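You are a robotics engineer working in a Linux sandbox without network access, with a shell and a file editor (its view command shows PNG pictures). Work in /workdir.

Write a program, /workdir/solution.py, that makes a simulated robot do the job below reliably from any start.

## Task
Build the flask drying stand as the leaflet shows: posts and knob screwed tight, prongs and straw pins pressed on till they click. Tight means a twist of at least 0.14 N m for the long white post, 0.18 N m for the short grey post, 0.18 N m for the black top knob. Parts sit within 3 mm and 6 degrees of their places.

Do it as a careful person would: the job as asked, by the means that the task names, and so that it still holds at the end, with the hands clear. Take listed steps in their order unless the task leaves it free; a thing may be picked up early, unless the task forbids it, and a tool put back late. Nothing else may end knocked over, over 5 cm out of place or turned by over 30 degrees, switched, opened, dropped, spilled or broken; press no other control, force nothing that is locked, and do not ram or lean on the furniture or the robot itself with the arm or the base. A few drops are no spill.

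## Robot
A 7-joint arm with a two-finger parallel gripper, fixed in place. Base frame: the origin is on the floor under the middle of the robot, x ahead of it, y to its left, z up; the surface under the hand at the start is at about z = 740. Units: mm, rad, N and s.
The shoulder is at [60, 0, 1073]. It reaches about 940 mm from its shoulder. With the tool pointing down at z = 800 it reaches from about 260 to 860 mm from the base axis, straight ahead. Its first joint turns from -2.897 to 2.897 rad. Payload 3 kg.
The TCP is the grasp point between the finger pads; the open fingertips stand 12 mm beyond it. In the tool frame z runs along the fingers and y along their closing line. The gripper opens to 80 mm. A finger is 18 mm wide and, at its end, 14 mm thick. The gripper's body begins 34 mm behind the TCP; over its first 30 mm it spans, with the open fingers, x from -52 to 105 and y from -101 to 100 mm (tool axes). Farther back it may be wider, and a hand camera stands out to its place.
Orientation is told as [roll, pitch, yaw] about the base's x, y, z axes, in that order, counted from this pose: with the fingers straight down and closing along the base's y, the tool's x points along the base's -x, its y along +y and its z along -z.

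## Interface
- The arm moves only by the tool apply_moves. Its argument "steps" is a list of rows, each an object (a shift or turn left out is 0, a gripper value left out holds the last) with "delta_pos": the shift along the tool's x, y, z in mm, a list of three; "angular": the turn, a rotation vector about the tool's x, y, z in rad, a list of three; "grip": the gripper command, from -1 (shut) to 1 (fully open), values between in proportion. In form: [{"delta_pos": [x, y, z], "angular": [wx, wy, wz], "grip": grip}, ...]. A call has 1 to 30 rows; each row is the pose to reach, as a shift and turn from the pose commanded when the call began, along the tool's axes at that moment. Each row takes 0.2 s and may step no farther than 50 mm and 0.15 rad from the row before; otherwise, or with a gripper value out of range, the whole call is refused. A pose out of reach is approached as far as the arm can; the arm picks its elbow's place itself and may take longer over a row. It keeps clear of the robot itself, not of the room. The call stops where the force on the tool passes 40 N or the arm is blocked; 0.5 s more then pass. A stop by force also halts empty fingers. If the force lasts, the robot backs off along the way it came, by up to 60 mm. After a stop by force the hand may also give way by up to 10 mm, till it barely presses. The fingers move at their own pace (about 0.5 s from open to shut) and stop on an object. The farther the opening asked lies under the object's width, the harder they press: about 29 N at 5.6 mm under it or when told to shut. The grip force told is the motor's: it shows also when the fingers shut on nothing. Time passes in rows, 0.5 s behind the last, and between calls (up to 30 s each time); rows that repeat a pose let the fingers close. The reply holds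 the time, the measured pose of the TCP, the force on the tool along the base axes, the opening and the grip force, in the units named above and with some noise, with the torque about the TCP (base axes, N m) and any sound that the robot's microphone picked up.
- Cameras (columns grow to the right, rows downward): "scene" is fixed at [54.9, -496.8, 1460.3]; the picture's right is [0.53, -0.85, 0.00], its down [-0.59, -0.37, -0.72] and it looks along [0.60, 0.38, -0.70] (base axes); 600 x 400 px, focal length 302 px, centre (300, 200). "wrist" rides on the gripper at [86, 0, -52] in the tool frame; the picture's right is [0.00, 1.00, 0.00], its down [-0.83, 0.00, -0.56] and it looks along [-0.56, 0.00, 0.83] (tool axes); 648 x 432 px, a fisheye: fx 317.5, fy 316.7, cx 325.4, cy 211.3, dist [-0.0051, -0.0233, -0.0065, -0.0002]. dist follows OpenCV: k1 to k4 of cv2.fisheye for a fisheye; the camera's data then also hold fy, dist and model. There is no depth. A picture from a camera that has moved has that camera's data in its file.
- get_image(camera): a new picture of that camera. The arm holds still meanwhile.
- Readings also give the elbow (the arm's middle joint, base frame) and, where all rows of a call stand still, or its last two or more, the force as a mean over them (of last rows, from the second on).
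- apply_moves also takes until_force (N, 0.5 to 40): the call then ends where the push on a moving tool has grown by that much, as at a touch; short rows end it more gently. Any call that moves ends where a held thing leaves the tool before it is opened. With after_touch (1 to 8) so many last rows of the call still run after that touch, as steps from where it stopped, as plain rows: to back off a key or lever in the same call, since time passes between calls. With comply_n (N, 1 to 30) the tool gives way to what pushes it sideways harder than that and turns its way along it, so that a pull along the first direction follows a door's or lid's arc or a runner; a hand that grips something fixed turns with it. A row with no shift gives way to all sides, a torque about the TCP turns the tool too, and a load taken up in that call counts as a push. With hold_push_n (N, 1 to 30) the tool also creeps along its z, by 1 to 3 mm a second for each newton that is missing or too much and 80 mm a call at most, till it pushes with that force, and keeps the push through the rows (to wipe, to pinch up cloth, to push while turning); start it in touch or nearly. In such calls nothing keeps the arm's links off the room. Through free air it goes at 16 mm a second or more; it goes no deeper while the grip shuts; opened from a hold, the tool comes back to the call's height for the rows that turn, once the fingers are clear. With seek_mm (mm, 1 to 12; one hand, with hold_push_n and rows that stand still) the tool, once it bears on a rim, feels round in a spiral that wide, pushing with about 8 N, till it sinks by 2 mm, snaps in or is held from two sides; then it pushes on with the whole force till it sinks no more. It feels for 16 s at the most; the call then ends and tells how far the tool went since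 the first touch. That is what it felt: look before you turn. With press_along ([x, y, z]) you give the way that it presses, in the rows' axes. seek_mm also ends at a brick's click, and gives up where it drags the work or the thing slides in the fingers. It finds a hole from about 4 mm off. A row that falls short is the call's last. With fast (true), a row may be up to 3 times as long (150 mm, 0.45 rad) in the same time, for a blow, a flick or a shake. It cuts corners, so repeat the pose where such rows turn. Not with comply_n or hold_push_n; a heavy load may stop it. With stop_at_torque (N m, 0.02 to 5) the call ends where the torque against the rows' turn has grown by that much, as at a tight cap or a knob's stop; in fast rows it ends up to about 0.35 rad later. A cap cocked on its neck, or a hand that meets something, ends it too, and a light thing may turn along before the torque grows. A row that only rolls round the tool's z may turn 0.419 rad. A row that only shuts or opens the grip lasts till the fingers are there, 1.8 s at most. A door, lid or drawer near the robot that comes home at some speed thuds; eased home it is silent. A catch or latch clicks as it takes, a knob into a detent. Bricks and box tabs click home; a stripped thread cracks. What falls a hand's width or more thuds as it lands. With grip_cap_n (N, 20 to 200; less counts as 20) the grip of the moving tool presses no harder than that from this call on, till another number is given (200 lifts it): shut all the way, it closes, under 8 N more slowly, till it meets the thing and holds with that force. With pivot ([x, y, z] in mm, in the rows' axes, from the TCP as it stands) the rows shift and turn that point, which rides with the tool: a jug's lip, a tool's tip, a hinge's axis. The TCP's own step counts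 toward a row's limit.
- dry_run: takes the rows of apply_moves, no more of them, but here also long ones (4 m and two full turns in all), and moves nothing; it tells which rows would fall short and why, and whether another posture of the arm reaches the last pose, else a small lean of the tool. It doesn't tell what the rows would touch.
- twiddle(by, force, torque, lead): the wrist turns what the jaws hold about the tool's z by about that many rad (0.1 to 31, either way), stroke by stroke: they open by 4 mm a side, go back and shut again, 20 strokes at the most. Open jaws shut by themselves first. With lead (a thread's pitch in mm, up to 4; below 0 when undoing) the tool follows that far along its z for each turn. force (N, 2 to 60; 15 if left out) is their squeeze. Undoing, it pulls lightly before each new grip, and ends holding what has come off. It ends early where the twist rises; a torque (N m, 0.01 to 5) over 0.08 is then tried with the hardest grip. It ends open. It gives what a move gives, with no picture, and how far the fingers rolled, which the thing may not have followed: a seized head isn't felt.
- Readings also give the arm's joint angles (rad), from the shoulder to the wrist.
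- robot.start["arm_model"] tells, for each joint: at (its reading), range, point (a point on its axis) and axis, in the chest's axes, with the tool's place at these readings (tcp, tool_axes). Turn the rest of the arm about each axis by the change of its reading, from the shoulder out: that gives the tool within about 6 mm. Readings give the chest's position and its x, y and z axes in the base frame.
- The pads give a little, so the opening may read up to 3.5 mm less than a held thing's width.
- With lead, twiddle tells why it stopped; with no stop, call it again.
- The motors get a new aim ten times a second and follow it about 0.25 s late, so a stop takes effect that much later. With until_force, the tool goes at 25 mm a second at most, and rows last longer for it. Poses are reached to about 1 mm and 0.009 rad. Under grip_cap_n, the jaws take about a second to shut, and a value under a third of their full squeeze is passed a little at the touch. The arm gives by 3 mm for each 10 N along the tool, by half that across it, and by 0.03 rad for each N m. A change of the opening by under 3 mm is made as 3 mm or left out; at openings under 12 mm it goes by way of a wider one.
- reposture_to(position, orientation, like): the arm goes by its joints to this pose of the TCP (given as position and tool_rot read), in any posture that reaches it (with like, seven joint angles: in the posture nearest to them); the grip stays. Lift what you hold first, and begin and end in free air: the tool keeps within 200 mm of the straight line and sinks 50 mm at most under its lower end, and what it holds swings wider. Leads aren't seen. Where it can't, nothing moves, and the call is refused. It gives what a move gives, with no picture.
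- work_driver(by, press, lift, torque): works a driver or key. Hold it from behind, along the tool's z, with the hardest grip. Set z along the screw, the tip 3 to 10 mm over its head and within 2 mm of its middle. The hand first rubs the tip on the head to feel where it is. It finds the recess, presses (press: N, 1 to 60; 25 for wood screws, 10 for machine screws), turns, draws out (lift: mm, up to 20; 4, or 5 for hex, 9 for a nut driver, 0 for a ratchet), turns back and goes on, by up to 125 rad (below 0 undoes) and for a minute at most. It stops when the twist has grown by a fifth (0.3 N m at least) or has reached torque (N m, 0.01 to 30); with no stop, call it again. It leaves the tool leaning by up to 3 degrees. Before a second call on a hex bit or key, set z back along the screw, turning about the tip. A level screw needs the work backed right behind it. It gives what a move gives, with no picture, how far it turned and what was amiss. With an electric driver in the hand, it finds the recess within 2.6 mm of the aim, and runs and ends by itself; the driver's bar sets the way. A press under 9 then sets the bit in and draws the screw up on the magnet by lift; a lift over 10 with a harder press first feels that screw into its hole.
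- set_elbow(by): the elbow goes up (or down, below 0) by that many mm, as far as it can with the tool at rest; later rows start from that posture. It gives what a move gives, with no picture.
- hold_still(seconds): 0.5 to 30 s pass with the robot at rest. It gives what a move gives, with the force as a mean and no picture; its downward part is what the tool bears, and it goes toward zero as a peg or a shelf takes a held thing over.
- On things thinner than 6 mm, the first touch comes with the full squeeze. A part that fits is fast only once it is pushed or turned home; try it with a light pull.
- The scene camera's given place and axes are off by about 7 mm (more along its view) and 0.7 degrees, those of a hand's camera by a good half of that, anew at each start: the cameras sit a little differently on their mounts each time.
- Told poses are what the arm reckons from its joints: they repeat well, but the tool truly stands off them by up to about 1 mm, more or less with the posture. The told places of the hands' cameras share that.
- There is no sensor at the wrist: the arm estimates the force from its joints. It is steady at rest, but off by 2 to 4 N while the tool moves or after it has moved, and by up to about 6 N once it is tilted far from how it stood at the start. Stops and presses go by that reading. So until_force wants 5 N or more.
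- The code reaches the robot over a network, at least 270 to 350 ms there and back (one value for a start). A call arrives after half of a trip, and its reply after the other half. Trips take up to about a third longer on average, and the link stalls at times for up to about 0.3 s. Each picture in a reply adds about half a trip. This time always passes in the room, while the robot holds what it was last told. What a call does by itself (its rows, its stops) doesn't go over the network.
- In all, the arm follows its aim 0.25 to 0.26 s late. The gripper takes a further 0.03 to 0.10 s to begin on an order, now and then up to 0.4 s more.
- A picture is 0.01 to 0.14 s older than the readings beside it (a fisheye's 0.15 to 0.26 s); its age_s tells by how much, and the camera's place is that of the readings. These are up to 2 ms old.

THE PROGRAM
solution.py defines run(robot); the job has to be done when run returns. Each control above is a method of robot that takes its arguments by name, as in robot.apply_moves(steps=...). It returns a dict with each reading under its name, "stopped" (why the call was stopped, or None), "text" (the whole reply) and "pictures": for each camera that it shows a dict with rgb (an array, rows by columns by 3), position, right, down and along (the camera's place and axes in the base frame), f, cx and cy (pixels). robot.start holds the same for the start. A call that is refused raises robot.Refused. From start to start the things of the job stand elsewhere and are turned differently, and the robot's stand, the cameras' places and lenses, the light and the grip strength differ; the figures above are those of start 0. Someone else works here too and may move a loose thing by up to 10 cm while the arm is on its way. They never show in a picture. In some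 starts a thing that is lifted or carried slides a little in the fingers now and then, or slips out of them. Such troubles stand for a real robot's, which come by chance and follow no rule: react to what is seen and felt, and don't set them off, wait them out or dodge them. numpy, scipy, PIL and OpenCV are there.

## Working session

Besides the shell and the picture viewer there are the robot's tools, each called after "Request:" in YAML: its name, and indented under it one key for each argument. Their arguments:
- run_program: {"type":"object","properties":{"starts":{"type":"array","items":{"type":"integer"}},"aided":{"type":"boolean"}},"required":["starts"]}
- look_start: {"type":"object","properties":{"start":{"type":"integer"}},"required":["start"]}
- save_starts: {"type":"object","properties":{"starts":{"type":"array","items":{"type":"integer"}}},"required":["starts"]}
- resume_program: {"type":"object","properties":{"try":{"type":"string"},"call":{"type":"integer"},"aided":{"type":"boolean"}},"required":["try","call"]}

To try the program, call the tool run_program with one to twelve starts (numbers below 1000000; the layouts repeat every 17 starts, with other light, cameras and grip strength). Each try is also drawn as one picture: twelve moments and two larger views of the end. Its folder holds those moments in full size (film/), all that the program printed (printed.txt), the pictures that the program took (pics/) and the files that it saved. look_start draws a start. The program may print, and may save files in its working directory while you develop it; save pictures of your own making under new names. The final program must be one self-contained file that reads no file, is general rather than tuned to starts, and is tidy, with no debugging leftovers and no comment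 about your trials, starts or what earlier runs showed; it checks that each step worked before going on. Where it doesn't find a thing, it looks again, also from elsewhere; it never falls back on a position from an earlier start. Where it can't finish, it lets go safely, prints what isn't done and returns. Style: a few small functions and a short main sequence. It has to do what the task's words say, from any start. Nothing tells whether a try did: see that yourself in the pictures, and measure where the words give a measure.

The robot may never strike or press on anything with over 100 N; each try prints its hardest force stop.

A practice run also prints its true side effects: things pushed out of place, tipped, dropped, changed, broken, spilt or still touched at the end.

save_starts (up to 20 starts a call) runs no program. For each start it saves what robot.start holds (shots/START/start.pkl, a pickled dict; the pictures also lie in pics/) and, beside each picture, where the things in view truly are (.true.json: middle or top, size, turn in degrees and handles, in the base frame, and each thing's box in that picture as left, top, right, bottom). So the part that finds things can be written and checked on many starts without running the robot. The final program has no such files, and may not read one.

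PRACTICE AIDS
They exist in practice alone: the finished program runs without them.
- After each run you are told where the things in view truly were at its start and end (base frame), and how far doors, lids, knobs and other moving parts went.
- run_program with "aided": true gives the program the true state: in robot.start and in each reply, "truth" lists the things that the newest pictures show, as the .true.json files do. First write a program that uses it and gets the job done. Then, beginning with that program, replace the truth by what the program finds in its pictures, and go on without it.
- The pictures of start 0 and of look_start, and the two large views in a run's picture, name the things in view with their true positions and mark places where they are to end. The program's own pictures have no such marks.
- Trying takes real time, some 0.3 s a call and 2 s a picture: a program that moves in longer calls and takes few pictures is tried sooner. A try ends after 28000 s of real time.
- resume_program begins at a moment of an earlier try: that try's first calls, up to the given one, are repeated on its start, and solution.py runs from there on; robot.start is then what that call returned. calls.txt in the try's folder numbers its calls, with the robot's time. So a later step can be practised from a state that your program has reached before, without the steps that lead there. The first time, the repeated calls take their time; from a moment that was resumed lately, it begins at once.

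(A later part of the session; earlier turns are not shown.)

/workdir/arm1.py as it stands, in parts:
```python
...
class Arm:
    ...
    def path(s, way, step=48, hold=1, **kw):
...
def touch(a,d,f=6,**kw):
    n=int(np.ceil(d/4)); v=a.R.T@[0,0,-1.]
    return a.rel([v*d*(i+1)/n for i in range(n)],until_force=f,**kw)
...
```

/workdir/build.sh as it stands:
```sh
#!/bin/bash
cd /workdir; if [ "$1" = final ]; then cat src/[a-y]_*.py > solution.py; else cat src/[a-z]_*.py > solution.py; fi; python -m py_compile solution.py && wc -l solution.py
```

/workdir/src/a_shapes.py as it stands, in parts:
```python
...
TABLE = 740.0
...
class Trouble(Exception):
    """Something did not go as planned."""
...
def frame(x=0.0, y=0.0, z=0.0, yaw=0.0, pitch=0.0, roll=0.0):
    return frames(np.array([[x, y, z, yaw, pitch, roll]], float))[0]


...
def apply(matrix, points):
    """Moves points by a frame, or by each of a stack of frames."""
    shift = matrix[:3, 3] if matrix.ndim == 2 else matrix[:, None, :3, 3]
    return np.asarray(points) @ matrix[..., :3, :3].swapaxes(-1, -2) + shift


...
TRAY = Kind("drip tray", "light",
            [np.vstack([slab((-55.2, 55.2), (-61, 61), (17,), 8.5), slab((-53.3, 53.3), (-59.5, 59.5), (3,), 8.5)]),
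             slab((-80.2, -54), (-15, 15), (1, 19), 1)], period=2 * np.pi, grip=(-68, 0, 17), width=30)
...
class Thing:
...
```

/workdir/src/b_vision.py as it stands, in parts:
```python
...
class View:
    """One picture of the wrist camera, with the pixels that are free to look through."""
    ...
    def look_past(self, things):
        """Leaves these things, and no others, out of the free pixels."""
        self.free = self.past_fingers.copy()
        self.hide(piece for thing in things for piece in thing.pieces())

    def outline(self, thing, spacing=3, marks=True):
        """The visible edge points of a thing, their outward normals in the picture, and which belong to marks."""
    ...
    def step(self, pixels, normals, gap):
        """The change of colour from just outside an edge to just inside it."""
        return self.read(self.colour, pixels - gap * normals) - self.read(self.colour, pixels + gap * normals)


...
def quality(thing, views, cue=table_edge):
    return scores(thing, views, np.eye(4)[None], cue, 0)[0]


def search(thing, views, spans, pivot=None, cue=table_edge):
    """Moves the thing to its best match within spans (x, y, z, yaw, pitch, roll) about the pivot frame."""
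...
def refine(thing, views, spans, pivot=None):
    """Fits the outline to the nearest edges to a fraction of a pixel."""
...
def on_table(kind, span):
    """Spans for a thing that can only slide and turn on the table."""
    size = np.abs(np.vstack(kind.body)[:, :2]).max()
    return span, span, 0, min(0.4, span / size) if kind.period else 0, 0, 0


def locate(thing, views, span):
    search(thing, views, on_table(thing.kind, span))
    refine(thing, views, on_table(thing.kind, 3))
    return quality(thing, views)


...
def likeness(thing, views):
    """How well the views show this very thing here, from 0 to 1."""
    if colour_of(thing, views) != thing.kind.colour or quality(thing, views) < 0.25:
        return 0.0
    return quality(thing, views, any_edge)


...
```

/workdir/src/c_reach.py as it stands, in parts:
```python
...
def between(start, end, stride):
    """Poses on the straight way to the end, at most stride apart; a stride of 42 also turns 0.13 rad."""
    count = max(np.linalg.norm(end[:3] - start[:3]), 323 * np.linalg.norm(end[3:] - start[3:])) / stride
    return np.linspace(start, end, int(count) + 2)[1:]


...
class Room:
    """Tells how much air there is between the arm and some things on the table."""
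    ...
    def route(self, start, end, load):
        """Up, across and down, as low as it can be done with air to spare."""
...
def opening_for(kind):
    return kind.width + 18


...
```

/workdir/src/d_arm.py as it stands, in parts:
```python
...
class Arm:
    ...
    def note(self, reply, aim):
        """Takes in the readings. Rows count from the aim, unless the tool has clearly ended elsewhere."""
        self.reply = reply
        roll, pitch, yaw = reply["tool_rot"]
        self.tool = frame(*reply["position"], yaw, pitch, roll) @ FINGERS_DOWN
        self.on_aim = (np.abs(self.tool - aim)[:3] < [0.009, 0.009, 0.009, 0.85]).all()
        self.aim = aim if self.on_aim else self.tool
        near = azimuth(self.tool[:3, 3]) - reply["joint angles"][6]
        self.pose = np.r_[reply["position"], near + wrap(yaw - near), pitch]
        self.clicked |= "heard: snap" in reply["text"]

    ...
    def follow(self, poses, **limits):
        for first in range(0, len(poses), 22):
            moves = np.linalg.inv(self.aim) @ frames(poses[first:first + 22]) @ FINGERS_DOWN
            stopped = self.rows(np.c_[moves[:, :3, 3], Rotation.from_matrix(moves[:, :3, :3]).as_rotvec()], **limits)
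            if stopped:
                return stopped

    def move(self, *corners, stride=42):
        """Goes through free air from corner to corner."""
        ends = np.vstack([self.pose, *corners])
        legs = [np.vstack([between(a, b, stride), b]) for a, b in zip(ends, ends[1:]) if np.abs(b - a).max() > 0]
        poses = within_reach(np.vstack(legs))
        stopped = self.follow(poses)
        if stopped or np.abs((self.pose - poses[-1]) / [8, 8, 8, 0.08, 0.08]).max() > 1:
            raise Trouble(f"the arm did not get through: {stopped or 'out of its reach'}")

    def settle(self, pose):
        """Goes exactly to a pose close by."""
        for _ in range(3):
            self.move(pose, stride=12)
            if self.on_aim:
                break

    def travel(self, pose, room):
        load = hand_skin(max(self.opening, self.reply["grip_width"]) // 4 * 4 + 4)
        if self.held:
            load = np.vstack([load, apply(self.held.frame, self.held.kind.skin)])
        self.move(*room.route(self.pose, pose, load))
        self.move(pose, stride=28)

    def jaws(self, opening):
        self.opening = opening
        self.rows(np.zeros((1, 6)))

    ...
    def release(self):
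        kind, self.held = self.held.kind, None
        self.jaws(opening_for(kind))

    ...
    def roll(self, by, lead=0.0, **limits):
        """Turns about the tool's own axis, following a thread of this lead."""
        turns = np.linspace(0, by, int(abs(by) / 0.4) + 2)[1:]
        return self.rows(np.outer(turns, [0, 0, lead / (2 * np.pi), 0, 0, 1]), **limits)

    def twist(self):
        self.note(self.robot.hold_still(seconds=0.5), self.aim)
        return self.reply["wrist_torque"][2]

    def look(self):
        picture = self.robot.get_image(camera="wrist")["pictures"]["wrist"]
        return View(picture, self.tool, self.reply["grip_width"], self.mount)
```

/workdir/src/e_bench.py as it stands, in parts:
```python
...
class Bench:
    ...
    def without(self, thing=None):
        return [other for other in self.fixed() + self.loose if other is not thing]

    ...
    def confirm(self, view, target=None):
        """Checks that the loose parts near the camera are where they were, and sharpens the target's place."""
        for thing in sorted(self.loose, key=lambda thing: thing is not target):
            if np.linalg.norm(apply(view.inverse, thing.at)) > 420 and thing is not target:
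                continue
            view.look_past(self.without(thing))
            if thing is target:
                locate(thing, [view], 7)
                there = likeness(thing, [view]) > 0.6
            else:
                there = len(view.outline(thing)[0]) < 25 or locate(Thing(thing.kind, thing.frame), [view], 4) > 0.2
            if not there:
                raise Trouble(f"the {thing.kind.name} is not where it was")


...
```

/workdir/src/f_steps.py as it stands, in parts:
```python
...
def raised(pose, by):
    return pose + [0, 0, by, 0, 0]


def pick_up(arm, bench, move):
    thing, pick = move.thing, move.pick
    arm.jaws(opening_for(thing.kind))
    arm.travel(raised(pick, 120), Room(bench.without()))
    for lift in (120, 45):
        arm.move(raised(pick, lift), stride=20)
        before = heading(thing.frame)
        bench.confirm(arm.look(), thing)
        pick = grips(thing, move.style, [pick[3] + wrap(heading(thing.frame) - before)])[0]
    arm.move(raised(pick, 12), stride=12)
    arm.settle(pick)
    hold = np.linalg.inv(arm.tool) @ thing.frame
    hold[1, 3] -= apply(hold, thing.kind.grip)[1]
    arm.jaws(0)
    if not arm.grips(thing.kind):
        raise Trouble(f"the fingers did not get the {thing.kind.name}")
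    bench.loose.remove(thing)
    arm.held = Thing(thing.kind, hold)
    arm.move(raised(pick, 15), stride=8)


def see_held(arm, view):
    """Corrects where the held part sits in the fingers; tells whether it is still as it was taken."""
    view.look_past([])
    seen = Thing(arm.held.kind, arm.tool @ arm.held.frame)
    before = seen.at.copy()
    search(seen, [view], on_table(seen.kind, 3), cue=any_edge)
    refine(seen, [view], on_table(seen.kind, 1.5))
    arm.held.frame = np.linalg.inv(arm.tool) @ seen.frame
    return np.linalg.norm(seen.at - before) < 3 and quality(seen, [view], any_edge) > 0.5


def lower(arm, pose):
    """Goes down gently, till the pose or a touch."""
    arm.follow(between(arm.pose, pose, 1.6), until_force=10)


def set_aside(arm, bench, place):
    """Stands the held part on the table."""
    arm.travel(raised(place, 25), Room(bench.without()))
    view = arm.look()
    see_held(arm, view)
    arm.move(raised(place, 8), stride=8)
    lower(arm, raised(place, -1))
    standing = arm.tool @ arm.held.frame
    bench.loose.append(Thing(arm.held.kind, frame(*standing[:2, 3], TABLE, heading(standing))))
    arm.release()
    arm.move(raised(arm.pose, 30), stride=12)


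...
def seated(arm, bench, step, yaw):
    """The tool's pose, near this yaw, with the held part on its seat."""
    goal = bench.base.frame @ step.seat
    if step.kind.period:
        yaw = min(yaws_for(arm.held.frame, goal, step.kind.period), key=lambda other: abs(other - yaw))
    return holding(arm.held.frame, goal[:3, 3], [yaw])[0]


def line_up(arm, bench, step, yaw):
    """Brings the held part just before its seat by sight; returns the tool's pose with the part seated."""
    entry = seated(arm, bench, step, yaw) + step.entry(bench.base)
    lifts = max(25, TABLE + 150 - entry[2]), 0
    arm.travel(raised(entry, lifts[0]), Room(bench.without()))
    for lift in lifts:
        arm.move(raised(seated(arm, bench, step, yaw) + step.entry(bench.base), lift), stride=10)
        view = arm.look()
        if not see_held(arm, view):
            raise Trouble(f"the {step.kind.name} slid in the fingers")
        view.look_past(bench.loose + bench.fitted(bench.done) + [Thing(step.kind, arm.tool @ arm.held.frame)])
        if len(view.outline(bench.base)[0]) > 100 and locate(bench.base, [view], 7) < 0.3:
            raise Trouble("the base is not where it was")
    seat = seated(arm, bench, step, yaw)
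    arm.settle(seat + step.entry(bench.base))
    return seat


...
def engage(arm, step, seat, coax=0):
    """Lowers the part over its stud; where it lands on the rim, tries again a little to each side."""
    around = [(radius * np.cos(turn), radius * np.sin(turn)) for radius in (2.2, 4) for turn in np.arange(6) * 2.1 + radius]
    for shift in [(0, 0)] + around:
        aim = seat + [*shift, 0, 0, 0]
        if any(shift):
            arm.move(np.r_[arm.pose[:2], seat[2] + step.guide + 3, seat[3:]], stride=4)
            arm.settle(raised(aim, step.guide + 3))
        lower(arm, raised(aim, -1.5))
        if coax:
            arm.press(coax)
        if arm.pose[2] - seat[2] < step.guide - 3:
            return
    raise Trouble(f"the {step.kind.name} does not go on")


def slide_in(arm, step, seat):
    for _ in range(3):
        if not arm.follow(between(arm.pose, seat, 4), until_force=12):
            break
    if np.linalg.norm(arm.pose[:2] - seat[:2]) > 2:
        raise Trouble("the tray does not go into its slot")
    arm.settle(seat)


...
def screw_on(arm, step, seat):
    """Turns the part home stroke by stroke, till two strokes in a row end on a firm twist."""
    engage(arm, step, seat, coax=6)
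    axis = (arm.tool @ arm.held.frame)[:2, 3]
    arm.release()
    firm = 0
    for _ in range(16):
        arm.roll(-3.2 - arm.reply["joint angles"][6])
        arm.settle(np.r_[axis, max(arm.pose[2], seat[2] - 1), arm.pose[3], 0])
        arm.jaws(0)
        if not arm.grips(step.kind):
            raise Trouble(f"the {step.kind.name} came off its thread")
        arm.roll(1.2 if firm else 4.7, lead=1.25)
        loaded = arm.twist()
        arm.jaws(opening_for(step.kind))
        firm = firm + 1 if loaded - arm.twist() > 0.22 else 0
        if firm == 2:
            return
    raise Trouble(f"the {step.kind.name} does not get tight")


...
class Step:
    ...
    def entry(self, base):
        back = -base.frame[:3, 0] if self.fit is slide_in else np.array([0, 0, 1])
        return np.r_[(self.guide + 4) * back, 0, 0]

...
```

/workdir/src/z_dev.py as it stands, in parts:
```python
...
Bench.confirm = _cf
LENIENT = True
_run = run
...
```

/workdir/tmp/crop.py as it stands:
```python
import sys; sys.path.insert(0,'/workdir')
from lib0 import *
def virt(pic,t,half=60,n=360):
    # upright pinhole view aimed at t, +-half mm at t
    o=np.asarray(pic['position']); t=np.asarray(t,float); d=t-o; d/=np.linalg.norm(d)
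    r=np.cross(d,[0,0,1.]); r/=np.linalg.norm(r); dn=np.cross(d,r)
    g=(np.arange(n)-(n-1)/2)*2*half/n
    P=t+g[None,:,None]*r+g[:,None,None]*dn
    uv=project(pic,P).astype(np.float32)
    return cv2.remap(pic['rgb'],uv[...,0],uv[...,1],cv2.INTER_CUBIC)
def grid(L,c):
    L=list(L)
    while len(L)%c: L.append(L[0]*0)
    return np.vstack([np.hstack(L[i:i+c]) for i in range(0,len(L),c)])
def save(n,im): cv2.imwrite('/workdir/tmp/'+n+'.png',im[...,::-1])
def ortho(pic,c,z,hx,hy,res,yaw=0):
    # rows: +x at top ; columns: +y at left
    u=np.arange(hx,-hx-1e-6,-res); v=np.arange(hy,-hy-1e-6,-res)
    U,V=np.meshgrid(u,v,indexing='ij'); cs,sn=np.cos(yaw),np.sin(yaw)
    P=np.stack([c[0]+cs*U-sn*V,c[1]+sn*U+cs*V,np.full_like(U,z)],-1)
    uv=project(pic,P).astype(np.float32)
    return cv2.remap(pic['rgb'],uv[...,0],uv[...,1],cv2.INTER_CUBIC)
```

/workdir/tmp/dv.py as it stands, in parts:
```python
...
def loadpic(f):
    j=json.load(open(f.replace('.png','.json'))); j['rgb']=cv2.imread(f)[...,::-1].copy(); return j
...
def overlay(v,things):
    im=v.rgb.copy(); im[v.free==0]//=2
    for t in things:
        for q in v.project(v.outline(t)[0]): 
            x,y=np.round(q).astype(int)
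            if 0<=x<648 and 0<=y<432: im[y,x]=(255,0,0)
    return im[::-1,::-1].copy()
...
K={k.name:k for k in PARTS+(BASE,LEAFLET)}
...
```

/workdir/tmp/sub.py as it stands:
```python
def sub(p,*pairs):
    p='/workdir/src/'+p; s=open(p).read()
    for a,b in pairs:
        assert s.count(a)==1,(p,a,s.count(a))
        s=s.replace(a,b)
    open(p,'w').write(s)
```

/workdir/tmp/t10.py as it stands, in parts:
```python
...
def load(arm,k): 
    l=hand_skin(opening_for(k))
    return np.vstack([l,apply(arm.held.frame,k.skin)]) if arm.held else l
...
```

View /workdir/runs/018_start5/film.png

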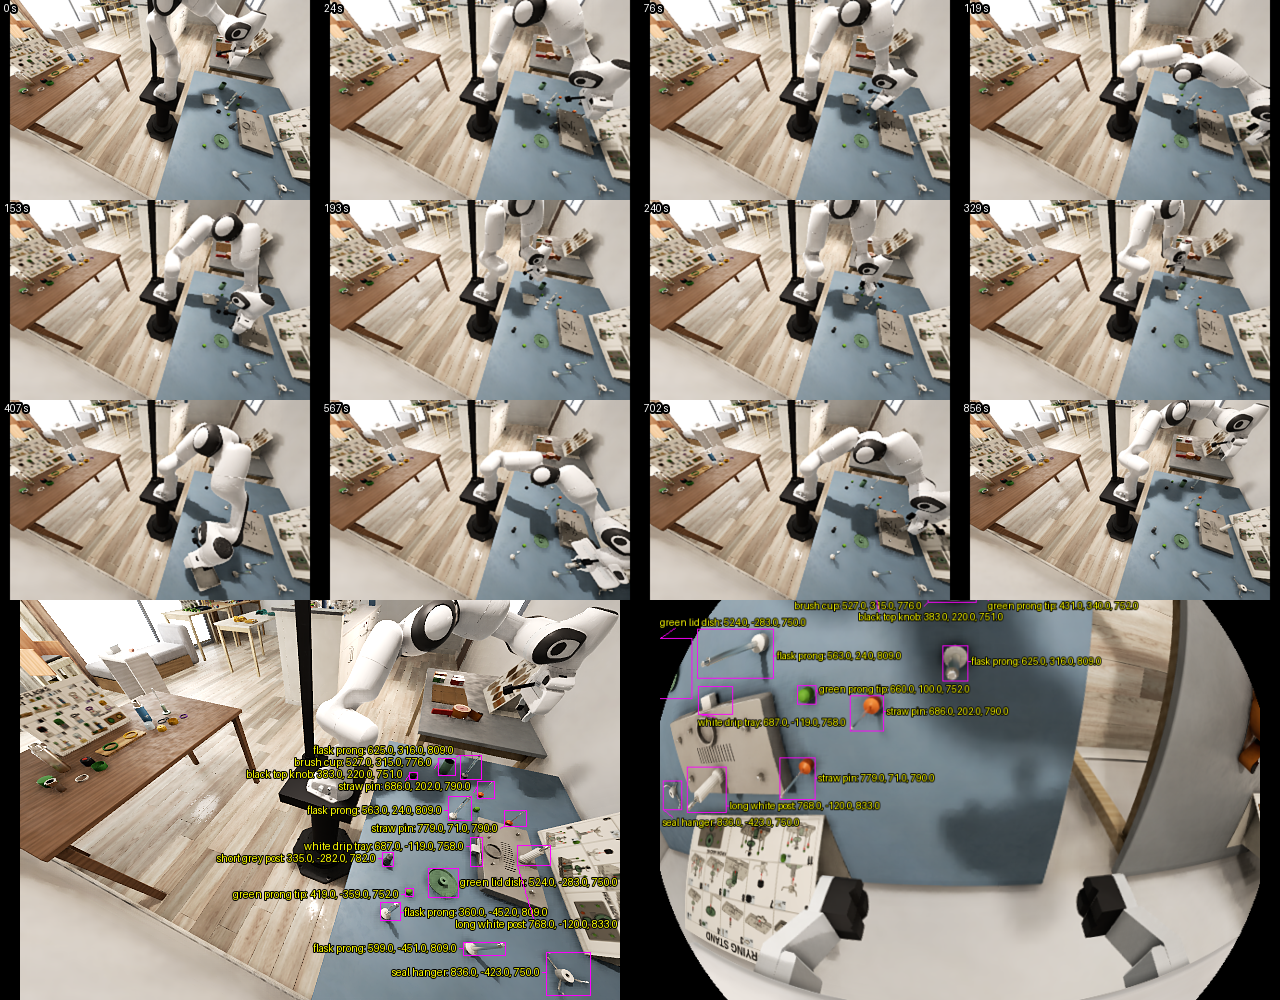

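```bash
cd /workdir/tmp && cat >> dv.py <<'EOF'
def snaps(run,by=None):
    d=f'/workdir/runs/{run}'; F=sorted(glob.glob(d+'/pics/*_wrist.png')); mk=lambda L:[Thing(K[n],f.copy()) for n,f in L]
    for s in pickle.load(open(d+'/snaps.pkl','rb')):
        if by and s['by'] not in by: continue
        p=loadpic(F[s['pic']]); v=View(p,s['tool'],s['w'],s['mount']); v.rgb=p['rgb']
        s=dict(s,fixed=mk(s['fixed']),loose=mk(s['loose']),held=(mk(s['held']) or [None])[0]); s['view']=v
        yield s
EOF
cat > t11.py <<'EOF'
from dv import *
rng=np.random.default_rng(0); R=[]
for run in sys.argv[1:]:
  for s in snaps(run,['pick_up']):
    v=s['view']
    for i,t in enumerate(s['loose']):
        loc=apply(v.inverse,t.at); d=np.linalg.norm(loc)
        if d>420: continue
        v.look_past([o for o in s['fixed']+s['loose'] if o is not t])
        n=len(v.outline(t)[0])
        if n<10: continue
        cam=np.linalg.inv(v.inverse)[:3,3]; steep=(cam[2]-740)/d
        a=Thing(t.kind,t.frame); q=locate(a,[v],7 if i==s['target'] else 4); qa=quality(a,[v],any_edge)
        # a wrong place, with the true thing masked
        v.look_past(s['fixed']+s['loose']); an=rng.uniform(0,7); b=Thing(t.kind,frame(70*np.cos(an),70*np.sin(an))@t.frame); nb=len(v.outline(b)[0])
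        qb=locate(b,[v],7) if nb>=10 else 0; qba=quality(b,[v],any_edge) if nb>=10 else 0
        R.append((run,s['pic'],t.kind.name,i==s['target'],d,steep,n,q,qa,np.linalg.norm(a.at-t.at),nb,qb,qba))
pickle.dump(R,open('R11.pkl','wb'))
print(len(R))
print('targets'); 
for r in R:
    if r[3] and (r[7]<0.5 or r[8]<0.75 or r[9]>2): print(r[:3],np.array(r[4:]))
print('others'); 
for r in R:
    if not r[3] and r[6]>=25 and (r[7]<0.3 or r[8]<0.6): print(r[:3],np.array(r[4:]))
W=np.array([r[10:] for r in R if r[10]>=25]); print('wrong',len(W),np.percentile(W[:,1],[50,90,99,100]),np.percentile(W[:,2],[50,90,99,100]))
EOF
python t11.py 018_start{1,2,3,4,5,6,8}
```

```text
402
targets
('018_start3', 14, 'straw pin') [274.98   0.95  28.     0.87   0.87   2.56  23.    -0.07   0.41]
('018_start5', 27, 'drip tray') [188.84   0.6  188.     0.11   0.26   6.46  18.    -0.     0.13]
('018_start8', 11, 'top knob') [230.8    0.97  49.     0.4    0.86   0.3   36.     0.02   0.33]
others
('018_start1', 14, 'top knob') [399.34   0.47  25.     0.16   0.86   0.91  25.     0.02   0.16]
('018_start1', 17, 'brush cup') [359.18   0.53  47.    -0.09   0.92   0.39  49.    -0.     0.25]
('018_start3', 11, 'top knob') [333.66   0.58  35.    -0.04   0.9    1.08  32.     0.03   0.13]
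('018_start3', 12, 'top knob') [296.74   0.39  32.    -0.15   0.88   1.12   0.     0.     0.  ]
('018_start3', 15, 'brush cup') [317.87   0.58  51.     0.27   0.92   1.8   22.     0.08   0.25]
('018_start4', 15, 'short grey post') [207.02   0.53  35.     0.15   0.88   1.18  96.     0.05   0.28]
('018_start4', 17, 'top knob') [241.4    0.78  48.     0.29   0.9    0.5   15.     0.03   0.08]
('018_start5', 21, 'lid dish') [346.51   0.32  26.    -0.45   0.87   1.12   0.     0.     0.  ]
('018_start5', 26, 'top knob') [285.89   0.66  41.     0.17   0.9    0.61  49.     0.03   0.08]
('018_start5', 35, 'brush cup') [197.84   0.49  61.     0.27   0.93   2.03   0.     0.     0.  ]
('018_start5', 40, 'top knob') [280.54   0.67  34.     0.16   0.89   1.11   0.     0.     0.  ]
('018_start6', 11, 'brush cup') [397.9    0.48  65.     0.29   0.93   0.48  36.     0.03   0.17]
('018_start6', 21, 'brush cup') [278.66   0.42  29.    -0.02   0.87   0.88  34.    -0.01   0.3 ]
('018_start8', 12, 'brush cup') [240.02   0.62  44.     0.3    0.9    0.22  62.    -0.08   0.16]
('018_start8', 14, 'top knob') [292.07   0.65  40.     0.22   0.9    1.48  48.     0.02   0.08]
('018_start8', 15, 'top knob') [250.45   0.46  46.     0.12   0.91   0.44  44.     0.01   0.08]
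wrong 216 [0.02 0.05 0.15 0.16] [0.15 0.27 0.41 0.49]
```

```bash
cd /workdir/tmp && cat > t12.py <<'EOF'
from dv import *
ims=[]
for run,pic in (('018_start5',42),('018_start2',16),('018_start3',22),('018_start3',23)):
  for s in snaps(run,['line_up']):
    if s['pic']!=pic: continue
    v=s['view']; t=Thing(TRAY,s['tool']@s['held'].frame); v.look_past([]); print(s['held'].at, quality(t,[v],any_edge))
    im=overlay(v,[t,s['fixed'][0]]); ims.append(im)
save('a',tile(ims,2))
EOF
python t12.py
```

```text
[-67.43   0.39  17.8 ] 0.5024718210703474
[-68.26  -0.07  16.36] 0.8012326485977126
[67.22 -0.12 17.14] 0.8076556100771662
[67.29  0.05 17.14] 0.79400783642781
```

View /workdir/tmp/a.png

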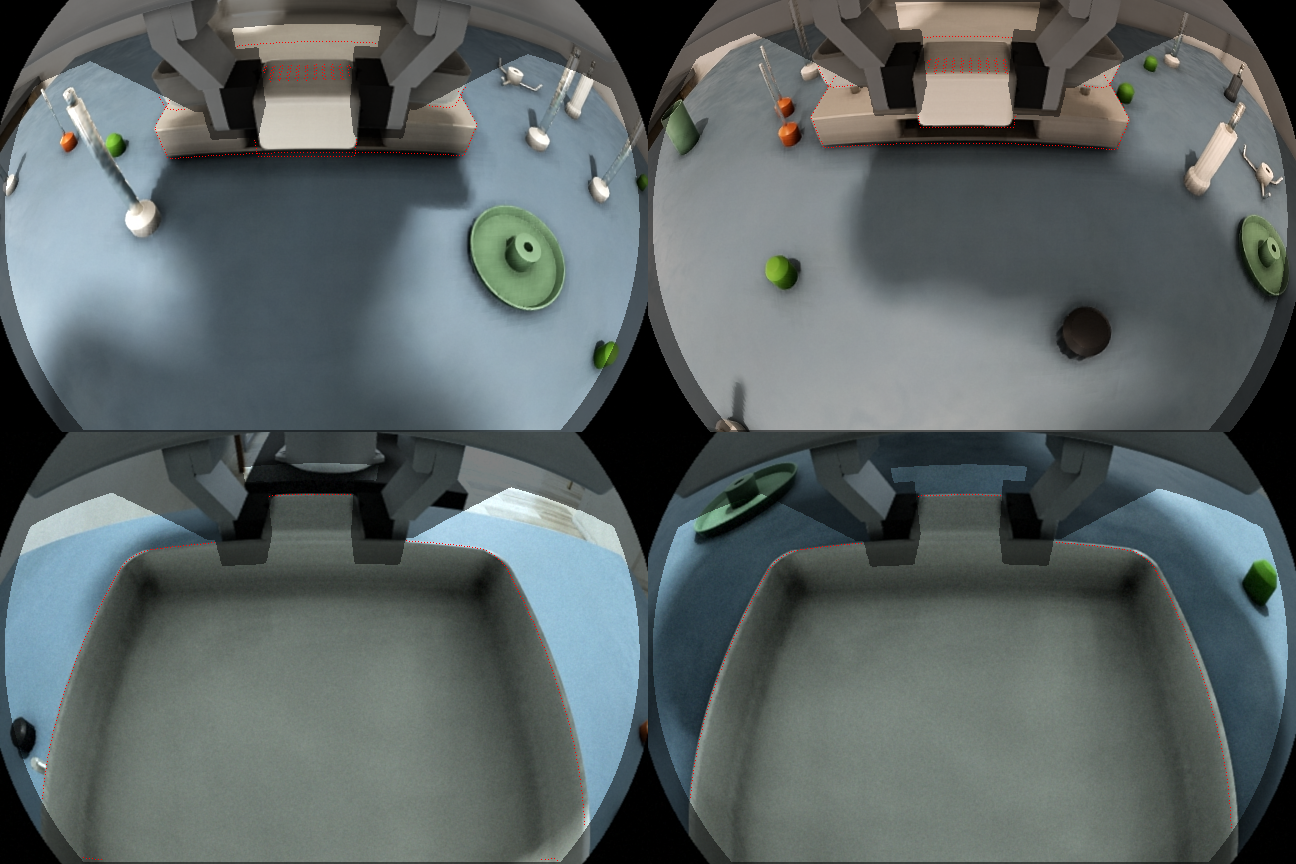

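```bash
cd /workdir && python - <<'EOF'
import sys; sys.path.insert(0,'tmp')
from sub import sub
sub('d_arm.py',('''        self.on_aim = (np.abs(self.tool - aim)[:3] < [0.009, 0.009, 0.009, 0.85]).all()
        self.aim = aim if self.on_aim else self.tool
''','''        off = np.abs(self.tool - aim) > [0.012, 0.012, 0.012, 0.9]
        off[:3, :3] = off[:3, :3].any()
        self.aim, self.on_aim = np.where(off, self.tool, aim), not off.any()
'''),
("for a, b in zip(ends, ends[1:]) if np.abs(b - a).max() > 0]","for a, b in zip(ends, ends[1:])]"),
('''        self.move(*room.route(self.pose, pose, load))
        self.move(pose, stride=28)
''','''        self.move(*room.route(self.pose, pose, load), pose)

    def advance(self, pose, force=10, stride=1.6):
        """Goes gently toward the pose, till it is there or a touch stops it twice at one place."""
        for _ in range(8):
            before = self.pose
            if not self.follow(between(before, pose, stride), until_force=force) or np.abs(self.pose - before).max() < 1.5:
                break
'''),
('''    def twist(self):
        self.note(self.robot.hold_still(seconds=0.5), self.aim)
        return self.reply["wrist_torque"][2]

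''',''))
sub('b_vision.py',('''    search(thing, views, on_table(thing.kind, span))
    refine(thing, views, on_table(thing.kind, 3))
    return quality(thing, views)
''','''    """Sharpens the place of a thing that is known to within span; tells whether it shows there."""
    search(thing, views, on_table(thing.kind, span), cue=any_edge)
    refine(thing, views, on_table(thing.kind, 3))
    return quality(thing, views, any_edge) > 0.6
'''))
sub('e_bench.py',('''            if thing is target:
                locate(thing, [view], 7)
                there = likeness(thing, [view]) > 0.6
            else:
                there = len(view.outline(thing)[0]) < 25 or locate(Thing(thing.kind, thing.frame), [view], 4) > 0.2
            if not there:
''','''            hidden = len(view.outline(thing)[0]) < (10 if thing is target else 30)
            if not hidden and not locate(thing if thing is target else Thing(thing.kind, thing.frame), [view], 7):
'''))
sub('f_steps.py',('''        arm.move(raised(pick, lift), stride=20)
''','''        if lift < 120:
            arm.move(raised(pick, lift), stride=20)
'''),
('''    hold = np.linalg.inv(arm.tool) @ thing.frame
    hold[1, 3] -= apply(hold, thing.kind.grip)[1]
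    arm.jaws(0)
''','''    arm.jaws(0)
    hold = np.linalg.inv(arm.tool) @ thing.frame
    hold[1, 3] -= apply(hold, thing.kind.grip)[1]
'''),
('''    search(seen, [view], on_table(seen.kind, 3), cue=any_edge)
    refine(seen, [view], on_table(seen.kind, 1.5))
    arm.held.frame = np.linalg.inv(arm.tool) @ seen.frame
    return np.linalg.norm(seen.at - before) < 3 and quality(seen, [view], any_edge) > 0.5


def lower(arm, pose):
    """Goes down gently, till the pose or a touch."""
    arm.follow(between(arm.pose, pose, 1.6), until_force=10)
''','''    if seen.kind is TRAY:
        search(seen, [view], (4, 0, 0, 0, 0, 0), seen.frame, any_edge)
        return quality(seen, [view], any_edge) > 0.5
    search(seen, [view], on_table(seen.kind, 3), cue=any_edge)
    refine(seen, [view], on_table(seen.kind, 1.5))
    arm.held.frame = np.linalg.inv(arm.tool) @ seen.frame
    return np.linalg.norm(seen.at - before) < 3 and quality(seen, [view], any_edge) > 0.5
'''),
("    lower(arm, raised(place, -1))","    arm.advance(raised(place, -1))"),
("        lower(arm, raised(aim, -1.5))","        arm.advance(raised(aim, -1.5))"),
('''    lifts = max(25, TABLE + 150 - entry[2]), 0
    arm.travel(raised(entry, lifts[0]), Room(bench.without()))
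    for lift in lifts:
        arm.move(raised(seated(arm, bench, step, yaw) + step.entry(bench.base), lift), stride=10)
        view = arm.look()
''','''    arm.travel(raised(entry, max(25, TABLE + 150 - entry[2])), Room(bench.without()))
    for close in (False, True):
        if close:
            arm.move(seated(arm, bench, step, yaw) + step.entry(bench.base), stride=14)
        view = arm.look()
'''),
("        if len(view.outline(bench.base)[0]) > 100 and locate(bench.base, [view], 7) < 0.3:","        if step.kind is not TRAY and not locate(bench.base, [view], 7):"),
('''    for _ in range(3):
        if not arm.follow(between(arm.pose, seat, 4), until_force=12):
            break
    if np.linalg.norm(arm.pose[:2] - seat[:2]) > 2:
        raise Trouble("the tray does not go into its slot")
    arm.settle(seat)
''','''    entry = arm.pose
    arm.advance(seat + 0.03 * (seat - entry), force=7, stride=4)
    if np.linalg.norm(arm.pose[:2] - seat[:2]) > 5:
        arm.move(entry, stride=10)
        raise Trouble("the tray does not go into its slot")
'''),
('''    axis = (arm.tool @ arm.held.frame)[:2, 3]
    arm.release()
    firm = 0
    for _ in range(16):
        arm.roll(-3.2 - arm.reply["joint angles"][6])
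        arm.settle(np.r_[axis, max(arm.pose[2], seat[2] - 1), arm.pose[3], 0])
''','''    axis, height, firm = (arm.tool @ arm.held.frame)[:2, 3], arm.pose[2], 0
    arm.release()
    arm.settle(np.r_[axis, height, arm.pose[3], 0])
    for stroke in range(16):
        arm.roll(-3.2 - arm.reply["joint angles"][6])
        arm.settle(np.r_[axis, max(height - 0.9 * stroke, seat[2]), arm.pose[3], 0])
'''),
('''        arm.roll(1.2 if firm else 4.7, lead=1.25)
        loaded = arm.twist()
        arm.jaws(opening_for(step.kind))
        firm = firm + 1 if loaded - arm.twist() > 0.22 else 0
        if firm == 2:
''','''        firm = firm + 1 if arm.roll(1.6 if firm else 4.7, lead=1.25, stop_at_torque=0.25) else 0
        if firm == 2:
            arm.roll(0.7)
        arm.jaws(opening_for(step.kind))
        if firm == 2:
'''))
sub('z_dev.py',("LENIENT = True","LENIENT = False"))
EOF
sed -i 's/s\/stopped in row (\[0-9\]+): the force on the tool changed.\*as the tool got\/TOUCH\\1\//s\/stopped in row ([0-9]+): the force on the tool changed.*as the tool got\/TOUCH\\1\/; s\/stopped in row ([0-9]+): the torque grew.*measured one\/TORQUE\\1\//' tmp/lg tmp/before; ./build.sh; cd tmp; python - <<'EOF'
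from dv import *
import time
S=list(snaps('018_start7')); print([s['by'] for s in S])
EOF
grep -v "apply\|pic" ../runs/018_start7/log.txt | head -5
```

```text
1169 solution.py
['look_from', 'look_from', 'look_from', 'look_from', 'look_from', 'look_from', 'look_from', 'look_from', 'look_from', 'look_from', 'look_from', 'look_from', 'look_from', 'look_from', 'look_from', 'look_from']
[  22 p 10 t  41.8] > take_stock 
[  37 p 16 t 126.8] Traceback (most recent call last):
  File "solution.py", line 1169, in run
    try: _run(_Spy(robot))
         ~~~~^^^^^^^^^^^^^
```

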